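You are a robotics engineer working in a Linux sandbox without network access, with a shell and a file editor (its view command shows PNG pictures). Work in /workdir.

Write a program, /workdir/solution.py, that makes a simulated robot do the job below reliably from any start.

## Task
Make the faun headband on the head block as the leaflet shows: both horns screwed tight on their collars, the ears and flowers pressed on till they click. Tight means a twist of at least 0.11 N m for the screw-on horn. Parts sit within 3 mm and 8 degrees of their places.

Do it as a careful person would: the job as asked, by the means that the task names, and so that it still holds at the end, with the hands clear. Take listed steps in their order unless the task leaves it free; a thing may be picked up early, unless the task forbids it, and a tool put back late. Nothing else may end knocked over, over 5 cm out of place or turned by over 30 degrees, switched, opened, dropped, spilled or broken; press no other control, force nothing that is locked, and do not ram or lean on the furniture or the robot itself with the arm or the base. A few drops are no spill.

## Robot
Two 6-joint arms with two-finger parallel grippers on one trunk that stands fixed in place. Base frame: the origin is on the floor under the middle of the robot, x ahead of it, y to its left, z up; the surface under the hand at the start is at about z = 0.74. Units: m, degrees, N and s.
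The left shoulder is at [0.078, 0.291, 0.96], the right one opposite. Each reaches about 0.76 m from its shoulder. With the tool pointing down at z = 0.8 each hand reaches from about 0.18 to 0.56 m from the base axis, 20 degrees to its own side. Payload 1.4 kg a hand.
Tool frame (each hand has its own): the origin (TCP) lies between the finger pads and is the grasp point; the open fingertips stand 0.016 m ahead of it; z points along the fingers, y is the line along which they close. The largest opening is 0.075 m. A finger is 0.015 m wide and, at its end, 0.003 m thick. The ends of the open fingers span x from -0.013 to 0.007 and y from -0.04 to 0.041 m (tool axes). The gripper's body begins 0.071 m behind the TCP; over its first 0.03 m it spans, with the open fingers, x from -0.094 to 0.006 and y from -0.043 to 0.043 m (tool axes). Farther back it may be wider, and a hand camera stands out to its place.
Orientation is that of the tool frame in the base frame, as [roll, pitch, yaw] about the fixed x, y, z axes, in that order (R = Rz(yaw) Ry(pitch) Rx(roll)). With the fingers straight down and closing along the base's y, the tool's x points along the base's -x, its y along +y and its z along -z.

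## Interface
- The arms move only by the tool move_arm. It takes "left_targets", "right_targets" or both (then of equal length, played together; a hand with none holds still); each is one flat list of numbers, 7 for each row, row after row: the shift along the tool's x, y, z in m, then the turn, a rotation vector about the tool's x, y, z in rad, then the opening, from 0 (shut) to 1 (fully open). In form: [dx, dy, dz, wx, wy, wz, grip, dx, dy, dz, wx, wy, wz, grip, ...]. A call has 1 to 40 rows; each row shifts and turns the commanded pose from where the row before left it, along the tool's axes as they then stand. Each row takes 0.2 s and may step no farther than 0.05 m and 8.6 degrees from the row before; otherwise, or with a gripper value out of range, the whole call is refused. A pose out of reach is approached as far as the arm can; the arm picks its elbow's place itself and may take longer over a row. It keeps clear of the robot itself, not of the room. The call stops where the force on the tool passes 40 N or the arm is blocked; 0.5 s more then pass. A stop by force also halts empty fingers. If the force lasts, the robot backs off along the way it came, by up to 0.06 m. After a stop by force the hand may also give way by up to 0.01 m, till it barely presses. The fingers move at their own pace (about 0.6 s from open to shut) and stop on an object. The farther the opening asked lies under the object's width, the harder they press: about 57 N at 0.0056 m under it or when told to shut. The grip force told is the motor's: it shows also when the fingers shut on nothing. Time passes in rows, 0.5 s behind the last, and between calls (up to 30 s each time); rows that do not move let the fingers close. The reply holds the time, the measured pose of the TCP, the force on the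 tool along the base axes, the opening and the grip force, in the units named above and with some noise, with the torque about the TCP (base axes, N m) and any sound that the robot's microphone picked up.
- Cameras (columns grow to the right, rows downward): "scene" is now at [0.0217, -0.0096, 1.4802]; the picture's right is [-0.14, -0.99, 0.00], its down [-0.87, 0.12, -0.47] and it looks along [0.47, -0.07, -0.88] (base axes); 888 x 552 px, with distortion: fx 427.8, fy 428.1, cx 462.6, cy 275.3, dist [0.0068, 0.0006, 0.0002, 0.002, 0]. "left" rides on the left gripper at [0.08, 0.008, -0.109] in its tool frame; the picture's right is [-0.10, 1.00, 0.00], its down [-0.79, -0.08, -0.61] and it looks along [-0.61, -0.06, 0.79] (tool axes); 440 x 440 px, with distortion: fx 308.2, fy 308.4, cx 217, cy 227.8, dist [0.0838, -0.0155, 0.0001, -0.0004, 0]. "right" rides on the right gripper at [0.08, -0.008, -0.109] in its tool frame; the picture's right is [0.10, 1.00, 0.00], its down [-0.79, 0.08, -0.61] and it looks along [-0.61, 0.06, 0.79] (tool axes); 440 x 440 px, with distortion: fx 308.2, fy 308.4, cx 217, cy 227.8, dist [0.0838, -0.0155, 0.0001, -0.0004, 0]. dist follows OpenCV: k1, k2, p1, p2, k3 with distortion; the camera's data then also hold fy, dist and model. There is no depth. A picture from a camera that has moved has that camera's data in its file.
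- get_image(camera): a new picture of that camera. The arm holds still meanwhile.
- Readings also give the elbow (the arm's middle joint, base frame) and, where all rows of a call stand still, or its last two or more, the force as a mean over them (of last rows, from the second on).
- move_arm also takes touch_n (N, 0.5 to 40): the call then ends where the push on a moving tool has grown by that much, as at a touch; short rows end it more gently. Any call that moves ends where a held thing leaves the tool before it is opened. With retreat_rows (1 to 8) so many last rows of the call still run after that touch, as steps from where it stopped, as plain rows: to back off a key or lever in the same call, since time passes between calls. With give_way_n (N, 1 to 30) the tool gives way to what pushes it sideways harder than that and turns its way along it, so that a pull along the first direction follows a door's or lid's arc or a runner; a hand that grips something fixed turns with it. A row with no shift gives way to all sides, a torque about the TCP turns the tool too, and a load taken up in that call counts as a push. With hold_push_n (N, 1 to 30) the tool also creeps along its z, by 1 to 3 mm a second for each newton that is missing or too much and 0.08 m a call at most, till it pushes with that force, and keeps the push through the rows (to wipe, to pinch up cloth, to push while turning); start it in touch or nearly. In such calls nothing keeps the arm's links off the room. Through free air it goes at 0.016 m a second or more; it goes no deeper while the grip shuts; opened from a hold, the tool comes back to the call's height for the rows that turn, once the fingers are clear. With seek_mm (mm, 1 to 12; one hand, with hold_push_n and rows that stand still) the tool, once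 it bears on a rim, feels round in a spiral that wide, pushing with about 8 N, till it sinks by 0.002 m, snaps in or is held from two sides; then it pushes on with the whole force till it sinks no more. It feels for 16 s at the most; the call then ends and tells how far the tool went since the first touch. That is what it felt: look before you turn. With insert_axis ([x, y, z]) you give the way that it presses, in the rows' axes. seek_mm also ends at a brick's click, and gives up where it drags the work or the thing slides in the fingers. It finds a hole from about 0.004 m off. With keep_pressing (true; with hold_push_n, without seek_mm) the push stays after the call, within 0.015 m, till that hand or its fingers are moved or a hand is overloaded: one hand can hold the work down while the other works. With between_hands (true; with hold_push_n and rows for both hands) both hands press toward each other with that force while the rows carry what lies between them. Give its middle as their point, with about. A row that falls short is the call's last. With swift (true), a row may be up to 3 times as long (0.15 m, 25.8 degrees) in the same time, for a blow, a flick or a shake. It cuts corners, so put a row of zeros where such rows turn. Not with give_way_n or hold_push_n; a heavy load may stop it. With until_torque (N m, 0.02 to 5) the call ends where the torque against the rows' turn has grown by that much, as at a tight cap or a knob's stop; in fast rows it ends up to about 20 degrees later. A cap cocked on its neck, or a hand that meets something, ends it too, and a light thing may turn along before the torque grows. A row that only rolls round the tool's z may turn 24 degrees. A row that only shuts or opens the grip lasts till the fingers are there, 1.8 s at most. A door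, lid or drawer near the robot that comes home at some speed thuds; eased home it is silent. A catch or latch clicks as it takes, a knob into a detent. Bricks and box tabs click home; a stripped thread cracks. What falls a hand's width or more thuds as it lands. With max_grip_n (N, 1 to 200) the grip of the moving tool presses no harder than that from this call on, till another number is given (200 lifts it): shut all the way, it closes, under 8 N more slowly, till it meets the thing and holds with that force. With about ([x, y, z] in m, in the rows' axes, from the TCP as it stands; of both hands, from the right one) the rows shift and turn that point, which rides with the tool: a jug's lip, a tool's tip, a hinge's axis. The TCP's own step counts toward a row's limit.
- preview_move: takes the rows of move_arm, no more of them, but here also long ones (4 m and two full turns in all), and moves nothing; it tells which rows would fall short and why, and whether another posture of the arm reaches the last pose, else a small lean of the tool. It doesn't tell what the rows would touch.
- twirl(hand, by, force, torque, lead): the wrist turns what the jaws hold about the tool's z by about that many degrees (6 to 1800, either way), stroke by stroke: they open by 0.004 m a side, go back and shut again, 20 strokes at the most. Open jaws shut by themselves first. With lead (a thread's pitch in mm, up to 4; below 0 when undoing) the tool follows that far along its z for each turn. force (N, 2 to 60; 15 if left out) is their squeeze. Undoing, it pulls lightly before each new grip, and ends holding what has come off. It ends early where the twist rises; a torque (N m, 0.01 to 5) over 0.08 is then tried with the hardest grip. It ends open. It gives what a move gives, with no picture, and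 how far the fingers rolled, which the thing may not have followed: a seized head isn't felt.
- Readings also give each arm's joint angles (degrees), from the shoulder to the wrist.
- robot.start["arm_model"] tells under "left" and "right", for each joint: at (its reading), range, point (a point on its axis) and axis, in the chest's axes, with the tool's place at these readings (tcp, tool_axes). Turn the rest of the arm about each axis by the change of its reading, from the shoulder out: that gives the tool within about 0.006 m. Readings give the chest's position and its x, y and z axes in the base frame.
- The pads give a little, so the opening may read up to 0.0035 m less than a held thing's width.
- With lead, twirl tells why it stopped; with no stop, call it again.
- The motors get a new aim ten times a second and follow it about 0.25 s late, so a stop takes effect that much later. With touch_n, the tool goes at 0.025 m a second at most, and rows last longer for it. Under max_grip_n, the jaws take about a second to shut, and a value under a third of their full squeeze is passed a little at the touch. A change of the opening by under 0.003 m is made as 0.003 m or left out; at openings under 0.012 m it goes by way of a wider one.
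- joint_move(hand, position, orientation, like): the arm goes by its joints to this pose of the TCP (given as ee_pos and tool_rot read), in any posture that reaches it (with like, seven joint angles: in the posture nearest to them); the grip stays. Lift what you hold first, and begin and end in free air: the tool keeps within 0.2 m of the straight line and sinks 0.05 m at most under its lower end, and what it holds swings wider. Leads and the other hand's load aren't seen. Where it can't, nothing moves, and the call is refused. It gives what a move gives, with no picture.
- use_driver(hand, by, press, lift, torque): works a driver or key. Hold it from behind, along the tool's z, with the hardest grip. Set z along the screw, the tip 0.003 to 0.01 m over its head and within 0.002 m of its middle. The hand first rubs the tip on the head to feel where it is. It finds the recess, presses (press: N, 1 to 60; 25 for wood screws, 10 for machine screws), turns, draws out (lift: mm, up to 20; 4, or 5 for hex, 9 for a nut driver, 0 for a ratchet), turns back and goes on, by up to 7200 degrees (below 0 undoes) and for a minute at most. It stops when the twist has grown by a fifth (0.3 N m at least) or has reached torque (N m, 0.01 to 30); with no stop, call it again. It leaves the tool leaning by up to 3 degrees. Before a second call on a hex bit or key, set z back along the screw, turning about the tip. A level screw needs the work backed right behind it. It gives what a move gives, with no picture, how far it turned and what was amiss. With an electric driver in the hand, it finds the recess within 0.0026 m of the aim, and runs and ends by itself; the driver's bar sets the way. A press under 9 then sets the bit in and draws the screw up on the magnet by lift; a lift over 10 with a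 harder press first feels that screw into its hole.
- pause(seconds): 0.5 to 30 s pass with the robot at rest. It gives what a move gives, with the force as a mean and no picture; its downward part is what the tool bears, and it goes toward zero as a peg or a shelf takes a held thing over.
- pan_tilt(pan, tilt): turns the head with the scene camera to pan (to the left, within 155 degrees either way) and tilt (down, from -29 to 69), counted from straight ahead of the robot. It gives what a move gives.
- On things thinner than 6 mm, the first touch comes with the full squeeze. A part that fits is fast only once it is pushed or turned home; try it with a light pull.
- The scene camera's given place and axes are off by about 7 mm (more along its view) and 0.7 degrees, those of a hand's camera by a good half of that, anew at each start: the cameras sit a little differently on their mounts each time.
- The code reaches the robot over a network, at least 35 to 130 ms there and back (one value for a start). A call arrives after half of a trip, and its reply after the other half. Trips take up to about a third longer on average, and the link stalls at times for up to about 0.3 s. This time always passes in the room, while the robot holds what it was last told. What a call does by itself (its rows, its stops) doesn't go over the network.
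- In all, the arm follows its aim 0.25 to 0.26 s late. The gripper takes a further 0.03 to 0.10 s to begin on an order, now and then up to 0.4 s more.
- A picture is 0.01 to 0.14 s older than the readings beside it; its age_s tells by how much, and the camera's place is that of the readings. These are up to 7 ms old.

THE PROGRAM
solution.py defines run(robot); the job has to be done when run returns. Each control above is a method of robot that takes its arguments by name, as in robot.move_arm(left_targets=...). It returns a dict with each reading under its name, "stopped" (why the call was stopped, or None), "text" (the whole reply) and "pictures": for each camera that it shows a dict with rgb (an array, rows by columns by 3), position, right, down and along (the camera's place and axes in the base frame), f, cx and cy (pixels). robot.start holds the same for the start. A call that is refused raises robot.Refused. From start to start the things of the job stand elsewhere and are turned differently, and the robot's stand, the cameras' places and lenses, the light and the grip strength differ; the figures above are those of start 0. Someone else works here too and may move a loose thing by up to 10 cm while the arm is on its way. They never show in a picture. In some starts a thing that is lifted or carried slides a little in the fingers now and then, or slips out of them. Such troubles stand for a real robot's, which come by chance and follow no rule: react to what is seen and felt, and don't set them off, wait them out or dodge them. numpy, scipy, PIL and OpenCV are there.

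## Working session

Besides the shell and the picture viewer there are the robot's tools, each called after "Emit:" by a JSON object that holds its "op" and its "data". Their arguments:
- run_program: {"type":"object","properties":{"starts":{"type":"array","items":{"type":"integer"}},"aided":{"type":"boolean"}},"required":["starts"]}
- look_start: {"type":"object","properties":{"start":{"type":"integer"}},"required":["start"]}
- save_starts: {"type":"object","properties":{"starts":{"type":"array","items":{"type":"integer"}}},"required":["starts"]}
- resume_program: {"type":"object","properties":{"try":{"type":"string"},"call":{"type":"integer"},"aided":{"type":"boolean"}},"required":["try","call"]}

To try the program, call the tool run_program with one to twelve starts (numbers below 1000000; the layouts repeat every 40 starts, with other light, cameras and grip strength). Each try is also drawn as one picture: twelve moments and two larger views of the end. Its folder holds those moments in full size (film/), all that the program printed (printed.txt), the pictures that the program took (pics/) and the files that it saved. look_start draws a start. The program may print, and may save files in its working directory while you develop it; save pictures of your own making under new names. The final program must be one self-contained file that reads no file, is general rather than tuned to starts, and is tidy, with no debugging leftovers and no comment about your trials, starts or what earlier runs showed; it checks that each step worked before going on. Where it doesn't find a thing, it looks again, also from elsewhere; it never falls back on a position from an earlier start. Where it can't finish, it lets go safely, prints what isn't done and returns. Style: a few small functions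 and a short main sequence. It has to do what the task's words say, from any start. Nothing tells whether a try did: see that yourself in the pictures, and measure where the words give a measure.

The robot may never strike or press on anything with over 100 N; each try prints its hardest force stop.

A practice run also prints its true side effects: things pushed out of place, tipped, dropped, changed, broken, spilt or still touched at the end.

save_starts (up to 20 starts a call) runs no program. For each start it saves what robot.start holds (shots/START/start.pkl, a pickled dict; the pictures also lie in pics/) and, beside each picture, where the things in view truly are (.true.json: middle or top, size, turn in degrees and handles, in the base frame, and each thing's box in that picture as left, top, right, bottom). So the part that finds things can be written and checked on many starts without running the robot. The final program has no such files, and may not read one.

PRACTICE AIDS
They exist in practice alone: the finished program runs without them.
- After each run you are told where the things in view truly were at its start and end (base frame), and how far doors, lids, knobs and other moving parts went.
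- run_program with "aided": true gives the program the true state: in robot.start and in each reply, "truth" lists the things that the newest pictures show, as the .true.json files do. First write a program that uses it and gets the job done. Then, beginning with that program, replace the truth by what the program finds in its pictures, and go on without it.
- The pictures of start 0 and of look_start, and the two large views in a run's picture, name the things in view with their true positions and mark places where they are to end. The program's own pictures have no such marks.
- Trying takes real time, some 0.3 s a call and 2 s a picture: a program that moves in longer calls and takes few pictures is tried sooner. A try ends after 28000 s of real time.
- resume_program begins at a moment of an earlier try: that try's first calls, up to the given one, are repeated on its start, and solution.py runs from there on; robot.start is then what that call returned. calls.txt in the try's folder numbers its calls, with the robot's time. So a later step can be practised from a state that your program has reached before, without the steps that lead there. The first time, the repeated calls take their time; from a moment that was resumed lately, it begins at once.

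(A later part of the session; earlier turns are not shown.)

Emit:
{"op": "run_program", "data": {"starts": [24,25,26,27,28,29,30,31,32,33,34,35], "aided": true}}

```text
start 24: the program ran to its end; ended at 2629 s after 1153 calls; force stops 0; side effects: none; picture: runs/032_start24/film.png
truly, at the start (base frame, m): vine headband middle [0.517, 0.238, 0.815], turned 167.0 degrees; moss collar middle [0.381, -0.469, 0.745], turned 32.0 degrees; moss collar middle [0.61, -0.089, 0.754], turned 71.0 degrees; screw-on horn middle [0.524, -0.225, 0.761], turned 32.0 degrees; left faun ear middle [0.443, 0.384, 0.754], turned -24.0 degrees; screw-on horn middle [0.549, -0.372, 0.761], turned -159.0 degrees; right faun ear middle [0.361, -0.067, 0.754], turned 71.0 degrees; red rose middle [0.33, 0.097, 0.752], turned -53.0 degrees; white daisy middle [0.522, 0.354, 0.761], turned -113.0 degrees; white daisy middle [0.447, 0.132, 0.761], turned 161.0 degrees; pink rose middle [0.37, 0.36, 0.761], turned -134.0 degrees; pink rose middle [0.473, -0.356, 0.761], turned -140.0 degrees; yellow sunflower middle [0.332, 0.183, 0.754], turned -80.0 degrees; head block middle [0.48, -0.025, 0.824], turned -90.0 degrees; headband board middle [0.48, -0.025, 0.754], turned -90.0 degrees
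truly, at the end (base frame, m): vine headband middle [0.461, -0.025, 0.855], turned -90.0 degrees; moss collar middle [0.48, -0.066, 0.907], turned 172.0 degrees; moss collar middle [0.481, 0.016, 0.907], turned 158.0 degrees; screw-on horn middle [0.487, 0.016, 0.949], turned -91.0 degrees; left faun ear middle [0.482, 0.09, 0.88], turned -91.0 degrees; screw-on horn middle [0.486, -0.066, 0.949], turned -92.0 degrees; right faun ear middle [0.481, -0.139, 0.88], turned -88.0 degrees; red rose middle [0.434, -0.024, 0.913], turned -23.0 degrees; white daisy middle [0.437, 0.01, 0.907], turned -154.0 degrees; white daisy middle [0.437, -0.058, 0.907], turned 180.0 degrees; pink rose middle [0.447, 0.041, 0.89], turned -142.0 degrees; pink rose middle [0.446, -0.091, 0.89], turned -115.0 degrees; yellow sunflower middle [0.481, -0.025, 0.919], turned 91.0 degrees; dial thermometer middle [0.588, -0.555, 0.801], turned -90.0 degrees; filling funnel middle [0.588, -0.65, 0.808], turned -90.0 degrees
right horn: the right arm was stopped in row 11 (right hand): the held thing left the tool; the commanded pose is now the measured one
The faun headband is made.

start 25: the program ran to its end; ended at 2761 s after 1099 calls; force stops 0; side effects: none; picture: runs/032_start25/film.png
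truly, at the start (base frame, m): vine headband middle [0.442, 0.277, 0.815], turned -139.0 degrees; moss collar middle [0.403, -0.163, 0.754], turned 65.0 degrees; moss collar middle [0.233, -0.207, 0.75], turned 73.0 degrees; screw-on horn middle [0.268, -0.122, 0.761], turned -96.0 degrees; left faun ear middle [0.256, 0.116, 0.754], turned 80.0 degrees; screw-on horn middle [0.491, -0.053, 0.761], turned 175.0 degrees; right faun ear middle [0.371, -0.346, 0.754], turned 97.0 degrees; red rose middle [0.419, -0.369, 0.761], turned -33.0 degrees; white daisy middle [0.29, 0.344, 0.761], turned 170.0 degrees; white daisy middle [0.484, -0.281, 0.761], turned 40.0 degrees; pink rose middle [0.411, 0.415, 0.761], turned 151.0 degrees; pink rose middle [0.227, -0.032, 0.753], turned -100.0 degrees; yellow sunflower middle [0.23, 0.064, 0.754], turned -108.0 degrees; head block middle [0.38, 0.025, 0.824], turned -90.0 degrees; headband board middle [0.38, 0.025, 0.754], turned -90.0 degrees; dial thermometer middle [0.488, -0.505, 0.801], turned -90.0 degrees
truly, at the end (base frame, m): vine headband middle [0.361, 0.026, 0.855], turned -90.0 degrees; moss collar middle [0.381, 0.066, 0.907], turned -135.0 degrees; moss collar middle [0.381, -0.016, 0.907], turned 40.0 degrees; screw-on horn middle [0.386, -0.016, 0.949], turned -95.0 degrees; left faun ear middle [0.381, 0.14, 0.88], turned -90.0 degrees; screw-on horn middle [0.386, 0.067, 0.949], turned -91.0 degrees; right faun ear middle [0.382, -0.089, 0.88], turned -87.0 degrees; red rose middle [0.334, 0.026, 0.913], turned -23.0 degrees; white daisy middle [0.337, 0.06, 0.907], turned -47.0 degrees; white daisy middle [0.337, -0.008, 0.907], turned -19.0 degrees; pink rose middle [0.346, -0.04, 0.89], turned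 90.0 degrees; pink rose middle [0.346, 0.092, 0.89], turned -88.0 degrees; yellow sunflower middle [0.23, 0.064, 0.754], turned -108.0 degrees; dial thermometer middle [0.488, -0.505, 0.801], turned -90.0 degrees; filling funnel middle [0.488, -0.6, 0.808], turned -90.0 degrees; brown pellet cup middle [0.485, -0.72, 0.779], turned -90.0 degrees
right pink rose: it is not where it was
sunflower: no hand reaches it
sunflower: no hand reaches it
sunflower: no hand reaches it
sunflower: no hand reaches it
sunflower: no hand reaches it
sunflower: no hand reaches it
sunflower: no hand reaches it
sunflower: no hand reaches it
sunflower: no hand reaches it
sunflower: no hand reaches it
sunflower: no hand reaches it
sunflower: no hand reaches it
FAILED Trouble('the sunflower could not be fitted')
The faun headband is made.

start 26: the program ran to its end; ended at 2750 s after 1177 calls; force stops 0; side effects: none; picture: runs/032_start26/film.png
truly, at the start (base frame, m): vine headband middle [0.487, 0.432, 0.815], turned -51.0 degrees; moss collar middle [0.296, -0.257, 0.754], turned -53.0 degrees; moss collar middle [0.495, -0.151, 0.754], turned -98.0 degrees; screw-on horn middle [0.596, 0.024, 0.752], turned 100.0 degrees; left faun ear middle [0.278, 0.284, 0.749], turned 49.0 degrees; screw-on horn middle [0.524, -0.223, 0.761], turned 170.0 degrees; right faun ear middle [0.383, -0.236, 0.754], turned -102.0 degrees; red rose middle [0.301, 0.017, 0.761], turned -13.0 degrees; white daisy middle [0.507, 0.243, 0.761], turned 92.0 degrees; white daisy middle [0.345, 0.224, 0.761], turned -78.0 degrees; pink rose middle [0.316, 0.133, 0.761], turned 25.0 degrees; pink rose middle [0.432, -0.045, 0.761], turned -171.0 degrees; yellow sunflower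 middle [0.286, 0.426, 0.752], turned -65.0 degrees; dial thermometer middle [0.538, -0.455, 0.801], turned -90.0 degrees; filling funnel middle [0.538, -0.55, 0.808], turned -90.0 degrees; head block middle [0.43, 0.075, 0.824], turned -90.0 degrees
truly, at the end (base frame, m): vine headband middle [0.412, 0.076, 0.855], turned -90.0 degrees; moss collar middle [0.431, 0.035, 0.907], turned 59.0 degrees; moss collar middle [0.431, 0.116, 0.907], turned 31.0 degrees; screw-on horn middle [0.436, 0.116, 0.949], turned -91.0 degrees; left faun ear middle [0.431, 0.19, 0.88], turned -89.0 degrees; screw-on horn middle [0.436, 0.034, 0.949], turned -92.0 degrees; right faun ear middle [0.431, -0.039, 0.88], turned -90.0 degrees; red rose middle [0.384, 0.076, 0.913], turned -31.0 degrees; white daisy middle [0.387, 0.11, 0.907], turned 105.0 degrees; white daisy middle [0.387, 0.042, 0.907], turned -79.0 degrees; pink rose middle [0.396, 0.142, 0.89], turned 48.0 degrees; pink rose middle [0.396, 0.01, 0.89], turned -150.0 degrees; yellow sunflower middle [0.431, 0.076, 0.919], turned -159.0 degrees; dial thermometer middle [0.538, -0.455, 0.801], turned -90.0 degrees; filling funnel middle [0.538, -0.55, 0.808], turned -90.0 degrees; brown pellet cup middle [0.535, -0.67, 0.779], turned -90.0 degrees
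The faun headband is made.

start 27: the program ran to its end; ended at 2791 s after 1151 calls; force stops 0; side effects: none; picture: runs/032_start27/film.png
truly, at the start (base frame, m): vine headband middle [0.532, 0.215, 0.815], turned 126.0 degrees; moss collar middle [0.464, -0.48, 0.754], turned -4.0 degrees; moss collar middle [0.429, -0.209, 0.754], turned 116.0 degrees; screw-on horn middle [0.441, -0.334, 0.761], turned 160.0 degrees; left faun ear middle [0.354, 0.367, 0.75], turned -124.0 degrees; screw-on horn middle [0.496, -0.239, 0.761], turned -85.0 degrees; right faun ear middle [0.566, -0.331, 0.756], turned 83.0 degrees; red rose middle [0.348, -0.517, 0.752], turned 4.0 degrees; white daisy middle [0.527, 0.04, 0.761], turned -119.0 degrees; white daisy middle [0.595, 0.034, 0.761], turned 93.0 degrees; pink rose middle [0.367, -0.09, 0.761], turned 59.0 degrees; pink rose middle [0.599, -0.395, 0.761], turned 37.0 degrees; yellow sunflower middle [0.393, 0.089, 0.761], turned -90.0 degrees; dial thermometer middle [0.588, -0.605, 0.801], turned -90.0 degrees
truly, at the end (base frame, m): vine headband middle [0.461, -0.075, 0.855], turned -91.0 degrees; moss collar middle [0.48, -0.115, 0.907], turned 69.0 degrees; moss collar middle [0.481, -0.035, 0.907], turned 110.0 degrees; screw-on horn middle [0.485, -0.116, 0.949], turned -91.0 degrees; left faun ear middle [0.483, 0.04, 0.88], turned -91.0 degrees; screw-on horn middle [0.486, -0.034, 0.949], turned -93.0 degrees; right faun ear middle [0.48, -0.19, 0.88], turned -88.0 degrees; red rose middle [0.433, -0.074, 0.913], turned 38.0 degrees; white daisy middle [0.437, -0.04, 0.907], turned -14.0 degrees; white daisy middle [0.436, -0.108, 0.907], turned -164.0 degrees; pink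 rose middle [0.447, -0.008, 0.89], turned 13.0 degrees; pink rose middle [0.444, -0.14, 0.89], turned 91.0 degrees; yellow sunflower middle [0.48, -0.075, 0.919], turned -169.0 degrees; dial thermometer middle [0.588, -0.605, 0.801], turned -90.0 degrees
right daisy: it is not where it was
The faun headband is made.

start 28: the program ran to its end; ended at 2703 s after 1154 calls; force stops 0; side effects: none; picture: runs/032_start28/film.png
truly, at the start (base frame, m): vine headband middle [0.569, 0.283, 0.815], turned 95.0 degrees; moss collar middle [0.353, -0.07, 0.754], turned 65.0 degrees; moss collar middle [0.455, -0.444, 0.754], turned 113.0 degrees; screw-on horn middle [0.611, 0.082, 0.762], turned 92.0 degrees; left faun ear middle [0.415, 0.378, 0.754], turned -22.0 degrees; screw-on horn middle [0.425, -0.292, 0.761], turned -48.0 degrees; right faun ear middle [0.459, -0.39, 0.754], turned -10.0 degrees; red rose middle [0.385, -0.356, 0.762], turned 92.0 degrees; white daisy middle [0.385, 0.124, 0.761], turned -3.0 degrees; pink rose middle [0.474, -0.299, 0.761], turned -110.0 degrees; yellow sunflower middle [0.481, 0.146, 0.761], turned 66.0 degrees; head block middle [0.48, -0.025, 0.824], turned -90.0 degrees; headband board middle [0.48, -0.025, 0.754], turned -90.0 degrees
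truly, at the end (base frame, m): vine headband middle [0.461, -0.025, 0.855], turned -91.0 degrees; moss collar middle [0.481, 0.015, 0.907], turned 14.0 degrees; moss collar middle [0.48, -0.065, 0.907], turned 112.0 degrees; screw-on horn middle [0.486, 0.016, 0.949], turned -92.0 degrees; left faun ear middle [0.482, 0.09, 0.88], turned -91.0 degrees; screw-on horn middle [0.485, -0.066, 0.949], turned -87.0 degrees; right faun ear middle [0.479, -0.139, 0.88], turned -91.0 degrees; red rose middle [0.434, -0.024, 0.913], turned 126.0 degrees; white daisy middle [0.437, 0.01, 0.907], turned -20.0 degrees; white daisy middle [0.436, -0.058, 0.907], turned -24.0 degrees; pink rose middle [0.445, -0.091, 0.89], turned 73.0 degrees; pink rose middle [0.446, 0.041, 0.89], turned -79.0 degrees; yellow sunflower middle [0.481, -0.025, 0.919], turned 145.0 degrees; dial thermometer middle [0.588, -0.555, 0.801], turned -90.0 degrees; filling funnel middle [0.588, -0.65, 0.808], turned -90.0 degrees
red rose: it is not where it was
red rose: it is not where it was
The faun headband is made.

start 29: the program ran to its end; ended at 2936 s after 1306 calls; force stops 0; side effects: none; picture: runs/032_start29/film.png
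truly, at the start (base frame, m): vine headband middle [0.524, 0.39, 0.815], turned 109.0 degrees; moss collar middle [0.348, -0.234, 0.754], turned -90.0 degrees; screw-on horn middle [0.473, -0.048, 0.761], turned 3.0 degrees; left faun ear middle [0.409, 0.429, 0.754], turned -125.0 degrees; screw-on horn middle [0.402, -0.317, 0.761], turned -109.0 degrees; right faun ear middle [0.328, -0.331, 0.754], turned 37.0 degrees; red rose middle [0.282, 0.016, 0.752], turned 135.0 degrees; white daisy middle [0.392, 0.228, 0.761], turned -107.0 degrees; white daisy middle [0.287, -0.059, 0.752], turned -171.0 degrees; pink rose middle [0.442, -0.11, 0.761], turned -88.0 degrees; yellow sunflower middle [0.496, 0.206, 0.761], turned -81.0 degrees; head block middle [0.43, 0.075, 0.824], turned -90.0 degrees; headband board middle [0.43, 0.075, 0.754], turned -90.0 degrees
truly, at the end (base frame, m): vine headband middle [0.411, 0.075, 0.855], turned -90.0 degrees; moss collar middle [0.43, 0.034, 0.907], turned -126.0 degrees; moss collar middle [0.43, 0.115, 0.907], turned -112.0 degrees; screw-on horn middle [0.436, 0.116, 0.949], turned -92.0 degrees; left faun ear middle [0.431, 0.189, 0.88], turned -90.0 degrees; screw-on horn middle [0.436, 0.034, 0.949], turned -91.0 degrees; right faun ear middle [0.431, -0.04, 0.88], turned -91.0 degrees; red rose middle [0.384, 0.075, 0.913], turned 140.0 degrees; white daisy middle [0.387, 0.109, 0.907], turned -134.0 degrees; white daisy middle [0.387, 0.041, 0.907], turned -119.0 degrees; pink rose middle [0.396, 0.009, 0.89], turned -15.0 degrees; pink rose middle [0.396, 0.141, 0.89], turned -164.0 degrees; yellow sunflower middle [0.431, 0.075, 0.919], turned 13.0 degrees; dial thermometer middle [0.538, -0.455, 0.801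], turned -90.0 degrees; filling funnel middle [0.538, -0.55, 0.808], turned -90.0 degrees; brown pellet cup middle [0.535, -0.67, 0.779], turned -90.0 degrees
right collar: it is not where it was
left daisy: it does not go onto its pin
The faun headband is made.

start 30: the program ran to its end; ended at 2580 s after 1062 calls; force stops 0; side effects: none; picture: runs/032_start30/film.png
truly, at the start (base frame, m): vine headband middle [0.412, 0.278, 0.815], turned 94.0 degrees; moss collar middle [0.507, -0.25, 0.754], turned -154.0 degrees; moss collar middle [0.25, -0.248, 0.754], turned -180.0 degrees; screw-on horn middle [0.354, -0.239, 0.761], turned 70.0 degrees; left faun ear middle [0.3, 0.496, 0.753], turned -165.0 degrees; screw-on horn middle [0.398, -0.122, 0.761], turned -12.0 degrees; right faun ear middle [0.379, -0.318, 0.754], turned -11.0 degrees; red rose middle [0.444, -0.243, 0.761], turned 1.0 degrees; white daisy middle [0.422, 0.419, 0.761], turned -20.0 degrees; white daisy middle [0.232, -0.033, 0.751], turned 60.0 degrees; pink rose middle [0.252, 0.022, 0.761], turned 175.0 degrees; pink rose middle [0.32, -0.083, 0.761], turned 64.0 degrees; yellow sunflower middle [0.331, 0.218, 0.761], turned 27.0 degrees; head block middle [0.38, 0.075, 0.824], turned -90.0 degrees; dial thermometer middle [0.488, -0.455, 0.801], turned -90.0 degrees; headband board middle [0.38, 0.075, 0.754], turned -90.0 degrees
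truly, at the end (base frame, m): vine headband middle [0.361, 0.075, 0.855], turned -90.0 degrees; moss collar middle [0.381, 0.035, 0.907], turned -147.0 degrees; moss collar middle [0.381, 0.116, 0.907], turned -100.0 degrees; screw-on horn middle [0.386, 0.035, 0.949], turned -89.0 degrees; left faun ear middle [0.381, 0.19, 0.88], turned -91.0 degrees; screw-on horn middle [0.386, 0.117, 0.949], turned -87.0 degrees; right faun ear middle [0.382, -0.039, 0.88], turned -88.0 degrees; red rose middle [0.334, 0.076, 0.913], turned 124.0 degrees; white daisy middle [0.337, 0.11, 0.907], turned 11.0 degrees; white daisy middle [0.337, 0.042, 0.907], turned -108.0 degrees; pink rose middle [0.346, 0.142, 0.89], turned 76.0 degrees; pink rose middle [0.346, 0.01, 0.89], turned 32.0 degrees; yellow sunflower middle [0.381, 0.075, 0.919], turned -18.0 degrees; dial thermometer middle [0.488, -0.455, 0.801], turned -90.0 degrees; filling funnel middle [0.488, -0.55, 0.808], turned -90.0 degrees; brown pellet cup middle [0.485, -0.67, 0.779], turned -90.0 degrees
left pink rose: it is not where it was
left pink rose: it is not where it was
The faun headband is made.

start 31: the program ran to its end; ended at 2452 s after 1071 calls; force stops 0; side effects: none; picture: runs/032_start31/film.png
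truly, at the start (base frame, m): vine headband middle [0.638, 0.327, 0.811], turned -178.0 degrees; moss collar middle [0.486, -0.169, 0.754], turned -80.0 degrees; moss collar middle [0.381, -0.006, 0.75], turned -86.0 degrees; screw-on horn middle [0.525, -0.291, 0.761], turned -177.0 degrees; left faun ear middle [0.404, 0.432, 0.753], turned 35.0 degrees; screw-on horn middle [0.656, -0.225, 0.761], turned -54.0 degrees; right faun ear middle [0.571, -0.371, 0.754], turned -30.0 degrees; red rose middle [0.416, -0.189, 0.761], turned 126.0 degrees; white daisy middle [0.461, 0.324, 0.761], turned 35.0 degrees; white daisy middle [0.412, 0.126, 0.761], turned 178.0 degrees; pink rose middle [0.637, 0.16, 0.761], turned -99.0 degrees; pink rose middle [0.396, 0.06, 0.761], turned -11.0 degrees; yellow sunflower middle [0.683, 0.208, 0.753], turned 88.0 degrees; dial thermometer middle [0.638, -0.505, 0.801], turned -90.0 degrees; filling funnel middle [0.638, -0.6, 0.808], turned -90.0 degrees
truly, at the end (base frame, m): vine headband middle [0.511, 0.025, 0.855], turned -90.0 degrees; moss collar middle [0.531, -0.016, 0.907], turned -116.0 degrees; moss collar middle [0.531, 0.066, 0.907], turned -157.0 degrees; screw-on horn middle [0.536, -0.016, 0.949], turned -91.0 degrees; left faun ear middle [0.531, 0.14, 0.88], turned -90.0 degrees; screw-on horn middle [0.536, 0.066, 0.949], turned -89.0 degrees; right faun ear middle [0.531, -0.089, 0.88], turned -89.0 degrees; red rose middle [0.484, 0.025, 0.913], turned 98.0 degrees; white daisy middle [0.487, 0.059, 0.907], turned 112.0 degrees; white daisy middle [0.487, -0.009, 0.907], turned 91.0 degrees; pink rose middle [0.496, 0.091, 0.89], turned -134.0 degrees; pink rose middle [0.496, -0.041, 0.89],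 turned -31.0 degrees; yellow sunflower middle [0.531, 0.025, 0.919], turned 93.0 degrees
The faun headband is made.

start 32: the program ran to its end; ended at 2941 s after 1213 calls; force stops 0; side effects: none; picture: runs/032_start32/film.png
truly, at the start (base frame, m): vine headband middle [0.435, 0.098, 0.815], turned -174.0 degrees; moss collar middle [0.285, -0.134, 0.75], turned -172.0 degrees; moss collar middle [0.384, -0.366, 0.754], turned -123.0 degrees; screw-on horn middle [0.424, -0.226, 0.761], turned -164.0 degrees; left faun ear middle [0.368, 0.26, 0.754], turned 25.0 degrees; screw-on horn middle [0.471, -0.405, 0.761], turned 19.0 degrees; right faun ear middle [0.277, -0.349, 0.747], turned 124.0 degrees; red rose middle [0.573, -0.183, 0.752], turned 32.0 degrees; white daisy middle [0.41, 0.309, 0.761], turned -60.0 degrees; white daisy middle [0.597, -0.09, 0.756], turned 101.0 degrees; pink rose middle [0.285, 0.291, 0.752], turned 130.0 degrees; pink rose middle [0.401, -0.478, 0.761], turned 155.0 degrees; yellow sunflower middle [0.416, 0.181, 0.761], turned 61.0 degrees; head block middle [0.43, -0.075, 0.824], turned -90.0 degrees; headband board middle [0.43, -0.075, 0.754], turned -90.0 degrees
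truly, at the end (base frame, m): vine headband middle [0.411, -0.074, 0.855], turned -90.0 degrees; moss collar middle [0.431, -0.034, 0.907], turned 156.0 degrees; moss collar middle [0.431, -0.115, 0.907], turned -169.0 degrees; screw-on horn middle [0.436, -0.033, 0.949], turned -92.0 degrees; left faun ear middle [0.432, 0.04, 0.88], turned -91.0 degrees; screw-on horn middle [0.436, -0.115, 0.949], turned -92.0 degrees; right faun ear middle [0.432, -0.189, 0.88], turned -87.0 degrees; red rose middle [0.384, -0.074, 0.913], turned 56.0 degrees; white daisy middle [0.387, -0.04, 0.907], turned -10.0 degrees; white daisy middle [0.387, -0.108, 0.907], turned 13.0 degrees; pink rose middle [0.396, -0.008, 0.89], turned 48.0 degrees; pink rose middle [0.396, -0.14, 0.89], turned -51.0 degrees; yellow sunflower middle [0.431, -0.074, 0.919], turned 1.0 degrees; dial thermometer middle [0.538, -0.605, 0.801], turned -90.0 degrees; filling funnel middle [0.538, -0.7, 0.808], turned -90.0 degrees
right daisy: it is not where it was
right daisy: it is not where it was
The faun headband is made.

start 33: the program ran to its end; ended at 2550 s after 1103 calls; force stops 0; side effects: none; picture: runs/032_start33/film.png
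truly, at the start (base frame, m): vine headband middle [0.438, 0.372, 0.815], turned 148.0 degrees; moss collar middle [0.351, -0.02, 0.754], turned 130.0 degrees; moss collar middle [0.625, -0.273, 0.751], turned 162.0 degrees; screw-on horn middle [0.378, -0.368, 0.761], turned -70.0 degrees; left faun ear middle [0.601, 0.021, 0.754], turned 127.0 degrees; screw-on horn middle [0.49, -0.288, 0.761], turned 29.0 degrees; right faun ear middle [0.332, -0.155, 0.751], turned 73.0 degrees; white daisy middle [0.608, 0.181, 0.761], turned 170.0 degrees; white daisy middle [0.444, -0.14, 0.761], turned -19.0 degrees; pink rose middle [0.472, 0.1, 0.761], turned -43.0 degrees; pink rose middle [0.442, -0.443, 0.761], turned 153.0 degrees; yellow sunflower middle [0.429, 0.206, 0.761], turned 50.0 degrees; head block middle [0.48, -0.025, 0.824], turned -90.0 degrees; headband board middle [0.48, -0.025, 0.754], turned -90.0 degrees
truly, at the end (base frame, m): vine headband middle [0.462, -0.024, 0.855], turned -90.0 degrees; moss collar middle [0.481, 0.017, 0.907], turned 121.0 degrees; moss collar middle [0.481, -0.066, 0.907], turned -149.0 degrees; screw-on horn middle [0.486, -0.065, 0.949], turned -89.0 degrees; left faun ear middle [0.481, 0.09, 0.88], turned -89.0 degrees; screw-on horn middle [0.487, 0.017, 0.949], turned -90.0 degrees; right faun ear middle [0.482, -0.139, 0.88], turned -88.0 degrees; red rose middle [0.434, -0.024, 0.913], turned 43.0 degrees; white daisy middle [0.437, 0.01, 0.907], turned -153.0 degrees; white daisy middle [0.437, -0.058, 0.907], turned -138.0 degrees; pink rose middle [0.447, 0.042, 0.89], turned -25.0 degrees; pink rose middle [0.446, -0.09, 0.89], turned 171.0 degrees; yellow sunflower middle [0.481, -0.024, 0.919],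 turned -8.0 degrees; dial thermometer middle [0.588, -0.555, 0.801], turned -90.0 degrees; filling funnel middle [0.588, -0.65, 0.808], turned -90.0 degrees
left ear: it is not where it was
left ear: it is not where it was
The faun headband is made.

start 34: the program ran to its end; ended at 2635 s after 1154 calls; force stops 0; side effects: none; picture: runs/032_start34/film.png
truly, at the start (base frame, m): vine headband middle [0.548, 0.35, 0.815], turned -104.0 degrees; moss collar middle [0.337, 0.18, 0.751], turned 161.0 degrees; moss collar middle [0.477, 0.012, 0.754], turned 180.0 degrees; screw-on horn middle [0.304, -0.239, 0.752], turned -121.0 degrees; left faun ear middle [0.526, 0.478, 0.754], turned 173.0 degrees; screw-on horn middle [0.345, -0.014, 0.761], turned 107.0 degrees; right faun ear middle [0.499, -0.114, 0.754], turned -98.0 degrees; red rose middle [0.454, -0.064, 0.761], turned -96.0 degrees; white daisy middle [0.332, 0.272, 0.751], turned 27.0 degrees; white daisy middle [0.349, -0.318, 0.752], turned -176.0 degrees; pink rose middle [0.332, 0.354, 0.752], turned -133.0 degrees; pink rose middle [0.526, -0.205, 0.761], turned 52.0 degrees; yellow sunflower middle [0.333, 0.479, 0.752], turned 124.0 degrees; head block middle [0.48, 0.125, 0.824], turned -90.0 degrees; headband board middle [0.48, 0.125, 0.754], turned -90.0 degrees
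truly, at the end (base frame, m): vine headband middle [0.461, 0.126, 0.855], turned -91.0 degrees; moss collar middle [0.481, 0.166, 0.907], turned -132.0 degrees; moss collar middle [0.479, 0.085, 0.907], turned 78.0 degrees; screw-on horn middle [0.485, 0.084, 0.949], turned -92.0 degrees; left faun ear middle [0.482, 0.24, 0.88], turned -91.0 degrees; screw-on horn middle [0.486, 0.166, 0.949], turned -92.0 degrees; right faun ear middle [0.48, 0.011, 0.88], turned -88.0 degrees; red rose middle [0.434, 0.126, 0.913], turned -111.0 degrees; white daisy middle [0.437, 0.16, 0.907], turned 136.0 degrees; white daisy middle [0.436, 0.092, 0.907], turned 145.0 degrees; pink rose middle [0.446, 0.192, 0.89], turned 91.0 degrees; pink rose middle [0.445, 0.06, 0.89], turned 141.0 degrees; yellow sunflower middle [0.481, 0.125, 0.919], turned 156.0 degrees; filling funnel middle [0.588, -0.5, 0.808], turned -90.0 degrees; dial thermometer middle [0.588, -0.405, 0.801], turned -90.0 degrees; brown pellet cup middle [0.585, -0.62, 0.779], turned -90.0 degrees
left daisy: it is not where it was
The faun headband is made.

start 35: the program ran to its end; ended at 2620 s after 1131 calls; force stops 0; side effects: none; picture: runs/032_start35/film.png
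truly, at the start (base frame, m): vine headband middle [0.508, 0.26, 0.815], turned 97.0 degrees; moss collar middle [0.357, -0.018, 0.754], turned 78.0 degrees; moss collar middle [0.454, -0.399, 0.752], turned 36.0 degrees; screw-on horn middle [0.451, -0.256, 0.761], turned -45.0 degrees; left faun ear middle [0.436, 0.47, 0.75], turned -153.0 degrees; screw-on horn middle [0.504, -0.137, 0.761], turned -166.0 degrees; right faun ear middle [0.362, -0.356, 0.754], turned 112.0 degrees; red rose middle [0.336, 0.111, 0.752], turned 42.0 degrees; white daisy middle [0.603, 0.222, 0.761], turned 11.0 degrees; white daisy middle [0.482, -0.33, 0.761], turned 52.0 degrees; pink rose middle [0.539, -0.235, 0.761], turned -44.0 degrees; yellow sunflower middle [0.406, 0.188, 0.761], turned -146.0 degrees; head block middle [0.48, 0.025, 0.824], turned -90.0 degrees; dial thermometer middle [0.588, -0.505, 0.801], turned -90.0 degrees; headband board middle [0.48, 0.025, 0.754], turned -90.0 degrees; filling funnel middle [0.588, -0.6, 0.808], turned -90.0 degrees
truly, at the end (base frame, m): vine headband middle [0.461, 0.026, 0.855], turned -90.0 degrees; moss collar middle [0.481, 0.066, 0.907], turned 149.0 degrees; moss collar middle [0.48, -0.015, 0.907], turned 168.0 degrees; screw-on horn middle [0.486, -0.016, 0.949], turned -91.0 degrees; left faun ear middle [0.482, 0.14, 0.88], turned -91.0 degrees; screw-on horn middle [0.486, 0.067, 0.949], turned -90.0 degrees; right faun ear middle [0.481, -0.089, 0.88], turned -89.0 degrees; red rose middle [0.434, 0.026, 0.913], turned 8.0 degrees; white daisy middle [0.437, 0.06, 0.907], turned 19.0 degrees; white daisy middle [0.437, -0.008, 0.907], turned 9.0 degrees; pink rose middle [0.446, 0.092, 0.89], turned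 -114.0 degrees; pink rose middle [0.445, -0.04, 0.89], turned -22.0 degrees; yellow sunflower middle [0.481, 0.026, 0.919], turned 153.0 degrees; dial thermometer middle [0.588, -0.505, 0.801], turned -90.0 degrees; filling funnel middle [0.588, -0.6, 0.808], turned -90.0 degrees
left collar: it is not where it was
The faun headband is made.
```

```bash
cd /workdir && for s in 24 25 26 27 28 29 30 31 32 33 34 35; do d=runs/032_start$s; echo "== $s snaps $(grep -c 'snap' $d/log.txt) thud $(grep -c -i 'thud' $d/log.txt) crack $(grep -c -i crack $d/log.txt)"; grep -h "TEXT" $d/log.txt | grep -v "snap" | cut -c1-170 | head -5; grep TWIST $d/log.txt | grep True | cut -c1-150; tail -3 $d/printed.txt | cut -c1-200; grep CHECKPOINT $d/log.txt | tail -1; done
```

```text
== 24 snaps 16 thud 0 crack 0
[ 911.1 c386]   TEXT move_arm stopped in row 11 (right hand): the held thing left the tool; the commanded pose is now the measured one ['stopped in row 11 (right hand): t
[ 835.0 c362] TWIST 0.3 True [0.5, 0.62] [ 1.8 -0.5  0.4 -0.4  0.6  1.1] 30.9
[1527.7 c627] TWIST 0.3 True [0.15, 0.19, 0.22, 0.17, 0.18, 1.0] [5.6 0.1 1.5 0.5 1.4 0.7] 31.5
right horn: the right arm was stopped in row 11 (right hand): the held thing left the tool; the commanded pose is now the measured one
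The faun headband is made.
[2611.9 c1149] CHECKPOINT red rose cpu 513 min 75
== 25 snaps 14 thud 0 crack 0
[ 862.7 c358] TWIST 0.3 True [0.12, 0.6] [ 1.9 -0.5  0.  -0.  -0.6  0.5] 31.0
[1329.4 c560] TWIST 0.3 True [0.45, 0.47] [1.7 0.2 0.  0.4 1.4 0.4] 31.3
sunflower: no hand reaches it
FAILED Trouble('the sunflower could not be fitted')
The faun headband is made.
[2743.3 c1095] CHECKPOINT red rose cpu 543 min 76
== 26 snaps 16 thud 0 crack 0
[ 944.9 c403] TWIST 0.3 True [0.28, 0.25, 0.28, 0.34] [ 3.7 -0.3  0.5  0.3  1.8  0.4] 31.3
[1423.3 c605] TWIST 0.3 True [0.3, 0.19, 0.07, 0.05, 0.09, 0.3, 0.29, 0.23, 0.2, 0.43] [ 8.5 -1.   2.  -1.4  5.1  2.2] 30.6
The faun headband is made.
[2730.8 c1173] CHECKPOINT red rose cpu 547 min 81
== 27 snaps 16 thud 0 crack 0
[ 995.9 c418] TWIST 0.3 True [-0.02, 0.61, 0.71] [ 2.4 -0.5  0.1 -0.8  1.6  0.3] 31.6
[1483.6 c598] TWIST 0.3 True [0.78] [ 0.9 -0.   0.4 -0.3  0.2  0.6] 31.2
right daisy: it is not where it was
The faun headband is made.
[2772.1 c1147] CHECKPOINT red rose cpu 570 min 78
== 28 snaps 16 thud 0 crack 0
[ 992.4 c411] TWIST 0.3 True [0.58, 0.61] [1.6 0.  0.  0.3 1.5 0.8] 31.4
[1427.2 c584] TWIST 0.3 True [0.19, 0.21, 0.54] [ 2.8 -0.1  1.2  0.3  0.4  0.3] 31.5
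red rose: it is not where it was
red rose: it is not where it was
The faun headband is made.
[2687.0 c1150] CHECKPOINT red rose cpu 499 min 76
== 29 snaps 16 thud 0 crack 0
[ 905.2 c396] TWIST 0.3 True [0.23, 0.37, 0.36] [ 2.6 -0.2 -0.1 -0.2  1.2  0.5] 31.4
[1391.8 c585] TWIST 0.3 True [0.46, 0.05, 0.03, 0.41, 0.39] [ 4.1 -1.3  0.9 -1.   3.   1.2] 30.3
right collar: it is not where it was
left daisy: it does not go onto its pin
The faun headband is made.
[2920.1 c1302] CHECKPOINT red rose cpu 573 min 83
== 30 snaps 16 thud 0 crack 0
[ 834.3 c349] TWIST 0.3 True [0.36, 0.48] [2.  0.  0.3 0.2 0.2 0. ] 31.0
[1288.5 c539] TWIST 0.3 True [0.01, 0.1, 0.42, 0.37] [ 3.8 -0.3  0.9  0.1  1.6  0.3] 31.4
left pink rose: it is not where it was
left pink rose: it is not where it was
The faun headband is made.
[2562.0 c1058] CHECKPOINT red rose cpu 469 min 75
== 31 snaps 16 thud 0 crack 0
[ 854.8 c381] TWIST 0.3 True [0.38, 0.39] [ 1.7 -0.1  0.3 -0.1 -0.3  0.3] 30.9
[1272.4 c552] TWIST 0.3 True [0.45, 0.66] [ 2.  -0.2  0.8  0.6  0.9  0.4] 31.5
The faun headband is made.
[2434.6 c1067] CHECKPOINT red rose cpu 420 min 69
== 32 snaps 16 thud 0 crack 0
[ 850.5 c355] TWIST 0.3 True [0.2, 0.29, 0.16, 0.28, 0.06, 0.01, -0.01, 0.11, 0.19, 0.12, 0.27, 0.35] [11.  -0.5  1.6 -1.3  2.3  0.3] 30.2
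[1437.8 c584] TWIST 0.3 True [0.92] [ 0.9  0.1  0.8 -0.1  0.1  0.7] 31.3
right daisy: it is not where it was
right daisy: it is not where it was
The faun headband is made.
[2922.9 c1209] CHECKPOINT red rose cpu 549 min 77
== 33 snaps 16 thud 0 crack 0
[ 886.1 c372] TWIST 0.3 True [0.38, 0.32] [ 1.7 -0.6  0.8 -0.6 -0.2  1. ] 30.8
[1316.7 c553] TWIST 0.3 True [1.03] [ 0.9 -0.1  0.9 -0.1  0.1 -0.1] 31.1
left ear: it is not where it was
left ear: it is not where it was
The faun headband is made.
[2533.4 c1099] CHECKPOINT red rose cpu 474 min 77
== 34 snaps 16 thud 0 crack 0
[ 866.2 c370] TWIST 0.3 True [0.04, 0.91] [ 1.8  0.  -0.1 -0.1  0.6 -0.2] 31.2
[1413.7 c598] TWIST 0.3 True [0.88] [ 0.7 -0.3  0.3 -0.1  1.2  1.1] 31.5
left daisy: it is not where it was
The faun headband is made.
[2617.8 c1150] CHECKPOINT red rose cpu 433 min 69
== 35 snaps 16 thud 0 crack 0
[ 916.4 c387] TWIST 0.3 True [-0.02, 0.79] [ 1.6 -0.   0.2 -0.4 -0.6  0.3] 31.5
[1374.5 c582] TWIST 0.3 True [1.12] [ 0.9  0.1 -0.1 -0.6  0.9  0.3] 31.2
left collar: it is not where it was
The faun headband is made.
[2603.1 c1127] CHECKPOINT red rose cpu 468 min 74
```

View /workdir/runs/032_start25/film.png

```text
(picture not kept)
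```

```bash
cd /workdir && cat src/11_plan.py src/09_space.py src/03_kin.py
```

```text
# ---------------------------------------------------------------- choosing grasps

Leg = namedtuple('Leg', 'arm grasp end where')


def apart(tools, tool):
    """How far the hand has to move between tool poses."""
    corners = box((-60, -40, -60), (20, 40, 0))
    return np.linalg.norm(apply(tools, corners) - apply(tool, corners), axis=-1).mean(-1)


class Planner:
    """Finds the cheapest chain of grasps that takes a part to its seat, by way of the table or the other hand."""

    def __init__(self, bench, part, grasps=None):
        self.bench, self.part, self.grasps = bench, part, grasps or part.kind.grasps
        self.space = bench.space(part, *bench.arms)

    def costs(self, T, rise=LIFT, extra=0.0, space=None):
        """For each arm and grasp, the cost of taking or leaving the part at a pose."""
        tools = T @ self.grasps.tools
        costs = np.zeros((2, 1)) + self.grasps.risks + extra
        for tool in self.part.tried:
            costs += (6 - apart(tools, tool) / 15).clip(0)
        for arm, cost in zip(self.bench.arms, costs):
            slack, gaps = np.full(len(cost), 90.0), np.full(len(cost), 7.0)
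            for up, back, spare in ((0, 0, SPARE), (0, 12, SPARE), (0, BACK, SPARE), (rise, 0, 3)):
                left = np.flatnonzero(cost < NEVER)
                q = posture(arm.base, shift(up * Z) @ tools[left] @ shift(-back * Z))
                slack[left] = np.minimum(slack[left], arm.slack(q))
                q, left = q[slack[left] > 2], left[slack[left] > 2]
                clear = (space or self.space).clearance(arm, q, self.grasps.widths[left] + spare, enough=7, skim=5)
                gaps[left] = np.minimum(gaps[left], clear)
                cost[(gaps < 0.3) | (slack <= 2)] = NEVER
            cost += 8 / (gaps.clip(0) + 0.7) + 150 / slack.clip(2) ** 2
        return costs

    def seats(self):
        """The poses in which the part may be set on, and their costs. A horn needs room for its first turn."""
        part = self.part
        seats = [part.seat @ turn(Z, yaw) for yaw in (range(0, 360, 15) if part.kind.turns or part.shape is HORN else [0])]
        costs = np.array([self.costs(part.host.pose @ seat, part.stem + 15, self.grasps.fitting) for seat in seats])
        if part.shape is HORN:
            costs = np.maximum.reduce([np.roll(costs, k, 0) for k in range(3)])
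            costs[1:] = NEVER
        return seats, costs

    def spots(self):
        """Two free points of the board on either side."""
        for side in (1, -1):
            spots = apply(self.bench.board.pose, [(x, y * side, 0) for x in range(-100, 41, 20) for y in range(140, 381, 20)])
            free = self.space.tree.query(spots)[0].clip(None, min(self.part.shape.radius, 70) + 15)
            inward = np.linalg.norm(spots[:, :2] - (370, 150 * side), axis=1)
            for _ in range(2):
                spot = spots[(free - inward / 15).argmax()]
                free[np.linalg.norm(spots - spot, axis=1) < 70] = 0
                yield spot

    def rests(self):
        """Poses in which the part may be set down and stays as it is set."""
        part = self.part
        downs = [-Z, part.down] if part.shape is HORN else part.kind.downs[:part.kind.steady]
        for spot, down in itertools.product(self.spots(), downs):
            for T in part.kind.lying(down, spot, 30):
                feet = apply(inverse(self.bench.board.pose) @ T, part.shape.points)
                gap = self.space.tree.query(apply(T, part.shape.skin[::5]), distance_upper_bound=6)[0].min()
                if gap > 6 and (abs(feet[feet[:, 2] < 4, :2]) < BOARD_HALF - 3).all():
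                    yield T

    def refuge(self):
        """The lowest pose in which a badly held part can be left on the board."""
        part, arm = self.part, self.part.parent
        turned = GAZES @ part.state
        centres, lowest = apply(turned, part.shape.centre), apply(turned, part.shape.points)[..., 2].min(1)
        turned[:, :3, 3] -= np.c_[centres[:, :2], lowest]
        places = np.concatenate([shift(spot) @ turned for spot in self.spots()])
        q = posture(arm.base, places @ inverse(part.state))
        free = (arm.slack(q) > 15) & (self.space.clearance(arm, q, arm.opening + SPARE) > 1)
        if not free.any():
            raise Trouble('it cannot be set down')
        return places[free][apply(places[free], part.shape.centre)[:, 2].argmin()]

    def touch(self, extra=0.0):
        """The arm and the grasp that suit the part best where it is."""
        costs = self.costs(self.part.pose, 10, extra)
        if costs.min() == NEVER:
            raise Trouble('no hand reaches it')
        a, g = np.unravel_index(costs.argmin(), costs.shape)
        return self.bench.arms[a], self.grasps.tools[g], self.grasps.widths[g]

    def first_grasp(self):
        try:
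            arm, g, *_ = self.plan()[0]
        except Trouble:
            if self.part.parent in self.bench.arms:
                raise
            return Planner(self.bench, self.part, self.part.kind.askew).touch()
        return arm, self.grasps.tools[g], self.grasps.widths[g]

    def meetings(self):
        """Poses in the air, over the board, in which the part may pass from hand to hand."""
        x, y, z = self.bench.board.pose[:3, 3]
        at = np.clip(x, 370, 440), y - np.copysign(130, y), z + 230
        return [pose(R, at - R @ self.part.shape.centre) for R in Rotation.random(250, random_state=0).as_matrix()]

    def regrasps(self, totals, stations):
        """For each station the costs after passing it, and for each grasp the one before."""
        for T, costs, where in stations:
            arrive = totals + costs
            if where == 'table':
                yield arrive.min() + costs + 3, np.broadcast_to(arrive.argmin(), totals.shape), T, where
            for giver, cost in enumerate(arrive if where == 'air' else []):
                held = np.flatnonzero(cost < NEVER)
                if len(held):
                    passed = cost[held, None] + self.part.kind.crowding[held]
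                    reached = passed.min(0) + costs + 8
                    reached[giver] = NEVER
                    yield reached, np.tile(held[passed.argmin(0)] + giver * len(cost), (2, 1)), T, where

    def beginnings(self, keep):
        """The costs of the first grasps: the present one if it is kept, else any new one."""
        part, holds = self.part, np.array([self.part.parent is arm for arm in self.bench.arms])
        if keep:
            grasp = (apart(self.grasps.tools, inverse(part.state)) + abs(self.grasps.widths - part.parent.opening)).argmin()
            self.grasps = self.grasps._replace(tools=self.grasps.tools.copy())
            self.grasps.tools[grasp] = inverse(part.state)
            return np.where(np.outer(holds, np.arange(len(self.grasps.tools)) == grasp), 0, NEVER)
        if holds.any():
            return self.costs(part.pose, 0, np.where(holds, NEVER, 0)[:, None], self.bench.space(part, part.parent.other))
        return self.costs(part.pose)

    def plan(self, keep=False):
        """The legs of the best way."""
        arms, totals, (seats, endings) = self.bench.arms, self.beginnings(keep), self.seats()
        ways, best, stations = np.full(totals.shape, None), (NEVER, []), None
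        for count in range(4):
            seat, a, g = np.unravel_index((totals + endings).argmin(), endings.shape)
            if totals[a, g] + endings[seat, a, g] < best[0]:
                best = totals[a, g] + endings[seat, a, g], [*(ways[a, g] or []), Leg(arms[a], g, seats[seat], 'seat')]
            if best[0] < endings.min() + 10 + 8 * count or count == 3:
                break
            stations = stations or [*[(T, self.costs(T), 'table') for T in self.rests()],
                                    *[(T, self.costs(T, 0), 'air') for T in self.meetings() if not self.part.kind.turns]]
            before = ways.copy()
            for reached, source, T, where in list(self.regrasps(totals, stations)):
                for a, g in np.argwhere(reached < totals):
                    came = np.unravel_index(source[a, g], totals.shape)
                    ways[a, g] = [*(before[came] or []), Leg(arms[came[0]], came[1], T, where)]
                totals = np.minimum(totals, reached)
        if not best[1]:
            raise Trouble('no grasp takes it to its seat')
        return best[1]


# ---------------------------------------------------------------- keeping clear

def finger_balls():
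    """Balls that fill the finger on the tool's +y side: centre, radius and the side that it opens to."""
    for z, pitch in ((11, 4), (7, 4), (3, 5), (-2, 5), (-8, 6), (-15, 8), (-24, 10), (-35, 14), (-49, 18), (-65, 20)):
        far, inner, outer = (np.interp(z, FINGER[:, 0], column) for column in FINGER.T[1:])
        half = (outer - inner) / 2
        for x in np.linspace(far + half * 0.6, 7 - half * 0.6, int((7 - far - half) / pitch) + 2):
            yield x, inner + half, z, half * 1.2 + 0.2, 1


HAND_BALLS = np.array([*finger_balls(), *(np.array([*finger_balls()]) * (1, -1, 1, 1, -1)),
                       *[(x, y, -77, 24, 0) for x in (-78, -44, -8) for y in (-32, 0, 32)],
                       (-44, 0, -110, 42, 0), (-44, 0, -145, 46, 0), (-44, 0, -180, 48, 0),
                       (15, 0, -120, 20, 0), (48, 0, -120, 20, 0), (86, 0, -120, 30, 0)])


def hand_balls(opening):
    return HAND_BALLS[:, :3] + np.multiply.outer(opening, HAND_BALLS[:, 4:] * Y / 2)


def downward(yaw, tilt, roll=0):
    """The tool pointing down, tilted forward, turned about the vertical, and rolled about the fingers."""
    return turn(Z, yaw) @ turn(Y, 180 - tilt) @ turn(Z, roll)


class Space:
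    """Tells how far an arm and what it carries stay from the table, the things on it and what stands around it."""

    def __init__(self, board, solids):
        boxes = STAND, NEIGHBOURS, LEAFLET
        self.to_board, self.boxes = inverse(board), [(shape.points, inverse(T)) for shape, T in solids if shape in boxes]
        skins = [apply(T, (PEGS if shape is BOARD else shape).skin) for shape, T in solids if shape not in boxes]
        self.tree = cKDTree(np.vstack(skins))

    def gap(self, centres, radii, enough, skim):
        x, y, z = np.moveaxis(apply(self.to_board, centres), -1, 0)
        off_board = np.maximum(abs(x) - BOARD_HALF[0], abs(y) - BOARD_HALF[1])
        table = np.minimum(z + BOARD_THICK, np.hypot(z.clip(0), off_board.clip(0))) - radii
        far = np.linalg.norm(centres[..., :2], axis=-1) - MAST
        for corners, T in self.boxes:
            at = apply(T, centres)
            far = np.minimum(far, np.linalg.norm(at - at.clip(corners[0], corners[-1]), axis=-1) - 3)
        gaps = np.minimum(table * np.where(radii < 5, skim, 1), far - radii).min(-1).clip(None, enough)
        open_ = gaps > -3
        for low, high in ((-9, 5), (5, 25), (25, 60)):
            some = (radii > low) & (radii <= high)
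            if some.any() and open_.any():
                far = self.tree.query(centres[open_][:, some], distance_upper_bound=radii[some].max() + enough)[0]
                gaps[open_] = np.minimum(gaps[open_], (far - radii[some]).min(-1))
                open_ = gaps > -3
        return gaps

    def clearance(self, arm, q, opening, carried=np.zeros((0, 3)), enough=8.0, skim=1):
        """For each posture the least gap, up to `enough`. The fingertips' gap to the table counts `skim` times."""
        tools, joints, _ = chain(arm.base, q)
        limbs = [joints[:, k] + (joints[:, k + 1] - joints[:, k]) * share for k, share in
                 ((1, 0.5), (1, 0.75), (2, 0), (2, 0.25), (2, 0.5), (2, 0.75), (3, 0), (4, 0), (4, 0.8))]
        centres = np.concatenate([apply(tools, hand_balls(opening)), np.stack(limbs, 1), apply(tools, carried)], 1)
        gaps = self.gap(centres, np.r_[HAND_BALLS[:, 3], [50] * len(limbs), [0] * len(carried)], enough, skim)
        near = (gaps > 0) & (tools[:, 0, 3] < 330)
        gaps[near] = np.minimum(gaps[near], arm.room(q[near], np.broadcast_to(opening, len(q))[near]))
        return gaps

    def route(self, arm, goal, carried):
        """Postures that lead to the goal: straight if that is clear, else over points drawn higher and higher up."""
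        dice, ends = np.random.default_rng(0), np.array([arm.q, goal])
        slack = self.clearance(arm, ends, arm.opening, carried, 25)
        for care, boldness in itertools.product((1, 0.3, 0), np.linspace(0, 1, 100) ** 0.7):
            lifts, bends, inward = dice.integers(2, size=3)
            lifted = [shift(lifts * boldness * dice.normal(130 * Z, (35, 35, 60))) @ T for T in chain(arm.base, ends)[0]]
            middle = posture(arm.base, np.array(lifted))
            middle += (middle[::-1] - middle) * dice.uniform(0, 0.4 * inward, (2, 1))
            middle += np.radians(bends * boldness * dice.normal((0, -28, 0, 0, 0, 0), (12, 10, 18, 18, 12, 12), (2, 6)))
            corners = np.vstack([ends[0], middle.clip(LIMITS[:, 0] + 0.12, LIMITS[:, 1] - 0.12), ends[1]])
            path = np.vstack([np.linspace(a, b, int(np.degrees(abs(b - a)) @ (4, 4, 3, 2, 2, 1) / 12) + 2)[1:]
                              for a, b in zip(corners, corners[1:])])
            tips = apply(chain(arm.base, np.vstack([ends, path]))[0], HAND_BALLS[[0, -1, -4], :3])
            from_ends = np.linalg.norm(tips[2:, None] - tips[:2], axis=-1).min(-1)
            wanted = np.minimum((slack - 1.5 + 0.15 * care * from_ends).min(1), 6 + 16 * care)
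            if (self.clearance(arm, path, arm.opening, carried, 25) >= wanted).all():
                return path
        raise Trouble(f'the {arm.name} arm finds no clear way')


# ---------------------------------------------------------------- kinematics

SHOULDER_OUT, UPPER_ARM, FOREARM, FOREARM_BEND, WRIST = 20.0, 264.0, 252.24, np.radians(13.76), 74.1
TOOL, WRIST_MOTOR, MAST = np.array([44.0, 0, 166.2]), 70, 70
LIMITS = np.radians([(-120, 120), (-60, 118), (27, 170), (-88, 88), (-88, 88), (-118, 118)])


def spin(axis, radians):
    """Rotation matrices about base axis 0, 1 or 2."""
    i, j = (axis + 1) % 3, (axis + 2) % 3
    R = np.zeros(np.shape(radians) + (3, 3))
    R[..., axis, axis] = 1
    R[..., i, i] = R[..., j, j] = np.cos(radians)
    R[..., j, i], R[..., i, j] = np.sin(radians), -np.sin(radians)
    return R


def chain(base, q):
    """The tool's pose and a point and the axis of each joint, for one or many postures."""
    q = np.moveaxis(np.asarray(q, float), -1, 0)
    swing = spin(2, q[0])
    pitched = swing @ spin(1, q[1] + q[2] + q[3])
    R = pitched @ spin(0, q[4]) @ spin(2, q[5])
    shoulder = base + SHOULDER_OUT * swing[..., 0]
    elbow = shoulder + UPPER_ARM * (swing @ spin(1, q[1]))[..., 2]
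    wrist = elbow + FOREARM * (swing @ spin(1, q[1] + q[2] - FOREARM_BEND))[..., 2]
    hub = wrist + WRIST * pitched[..., 2]
    T = np.zeros(R.shape[:-2] + (4, 4))
    T[..., :3, :3], T[..., :3, 3], T[..., 3, 3] = R, hub + R @ TOOL, 1
    points = np.stack([base + 0 * hub, shoulder, elbow, wrist, hub - WRIST_MOTOR * pitched[..., 0], hub], -2)
    axes = np.stack([swing[..., 2], *[swing[..., 1]] * 3, pitched[..., 0], R[..., 2]], -2)
    return T, points, axes


def posture(base, T):
    """The joint angles for one or many tool poses."""
    R = T[..., :3, :3]
    x, y, z = np.moveaxis(T[..., :3, 3] - R @ TOOL - base, -1, 0)
    swing = np.arctan2(y, x)
    M = spin(2, -swing) @ R
    pitch = np.arctan2(M[..., 0, 2], M[..., 2, 2]) % (2 * np.pi)
    out, up = np.hypot(x, y) - SHOULDER_OUT - WRIST * np.sin(pitch), z - WRIST * np.cos(pitch)
    bend = np.arccos(np.clip((out ** 2 + up ** 2 - UPPER_ARM ** 2 - FOREARM ** 2) / (2 * UPPER_ARM * FOREARM), -1, 1))
    lift = np.arctan2(out, up) - np.arctan2(FOREARM * np.sin(bend), UPPER_ARM + FOREARM * np.cos(bend))
    elbow = bend + FOREARM_BEND
    return np.stack([swing, lift, elbow, pitch - lift - elbow, -np.arcsin(np.clip(M[..., 1, 2], -1, 1)),
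                     np.arctan2(M[..., 1, 0], M[..., 1, 1])], -1)


def jacobian(base, q, at):
    """Turn and shift of the point `at`, in base axes, for each joint's radian."""
    _, points, axes = chain(base, q)
    return np.vstack([axes.T, np.cross(axes, at - points).T])


def load(base, q):
    """The share of a typical full load that the arm's weight puts on each joint."""
    T, points, axes = chain(base, q)
    ends = np.concatenate([points[..., [2, 3, 5, 5], :], apply(T, (-30, 0, -80))[..., None, :]], -2)
    masses = np.array([1.25, 0.75, 0.3, 0.3, 0.7]) * (np.arange(5) >= np.arange(6)[:, None] - 1)
    lever = masses @ ends - masses.sum(1)[:, None] * points
    return (np.cross(Z, lever) * axes).sum(-1) / (1, 700, 600, 100, 40, 10)
```

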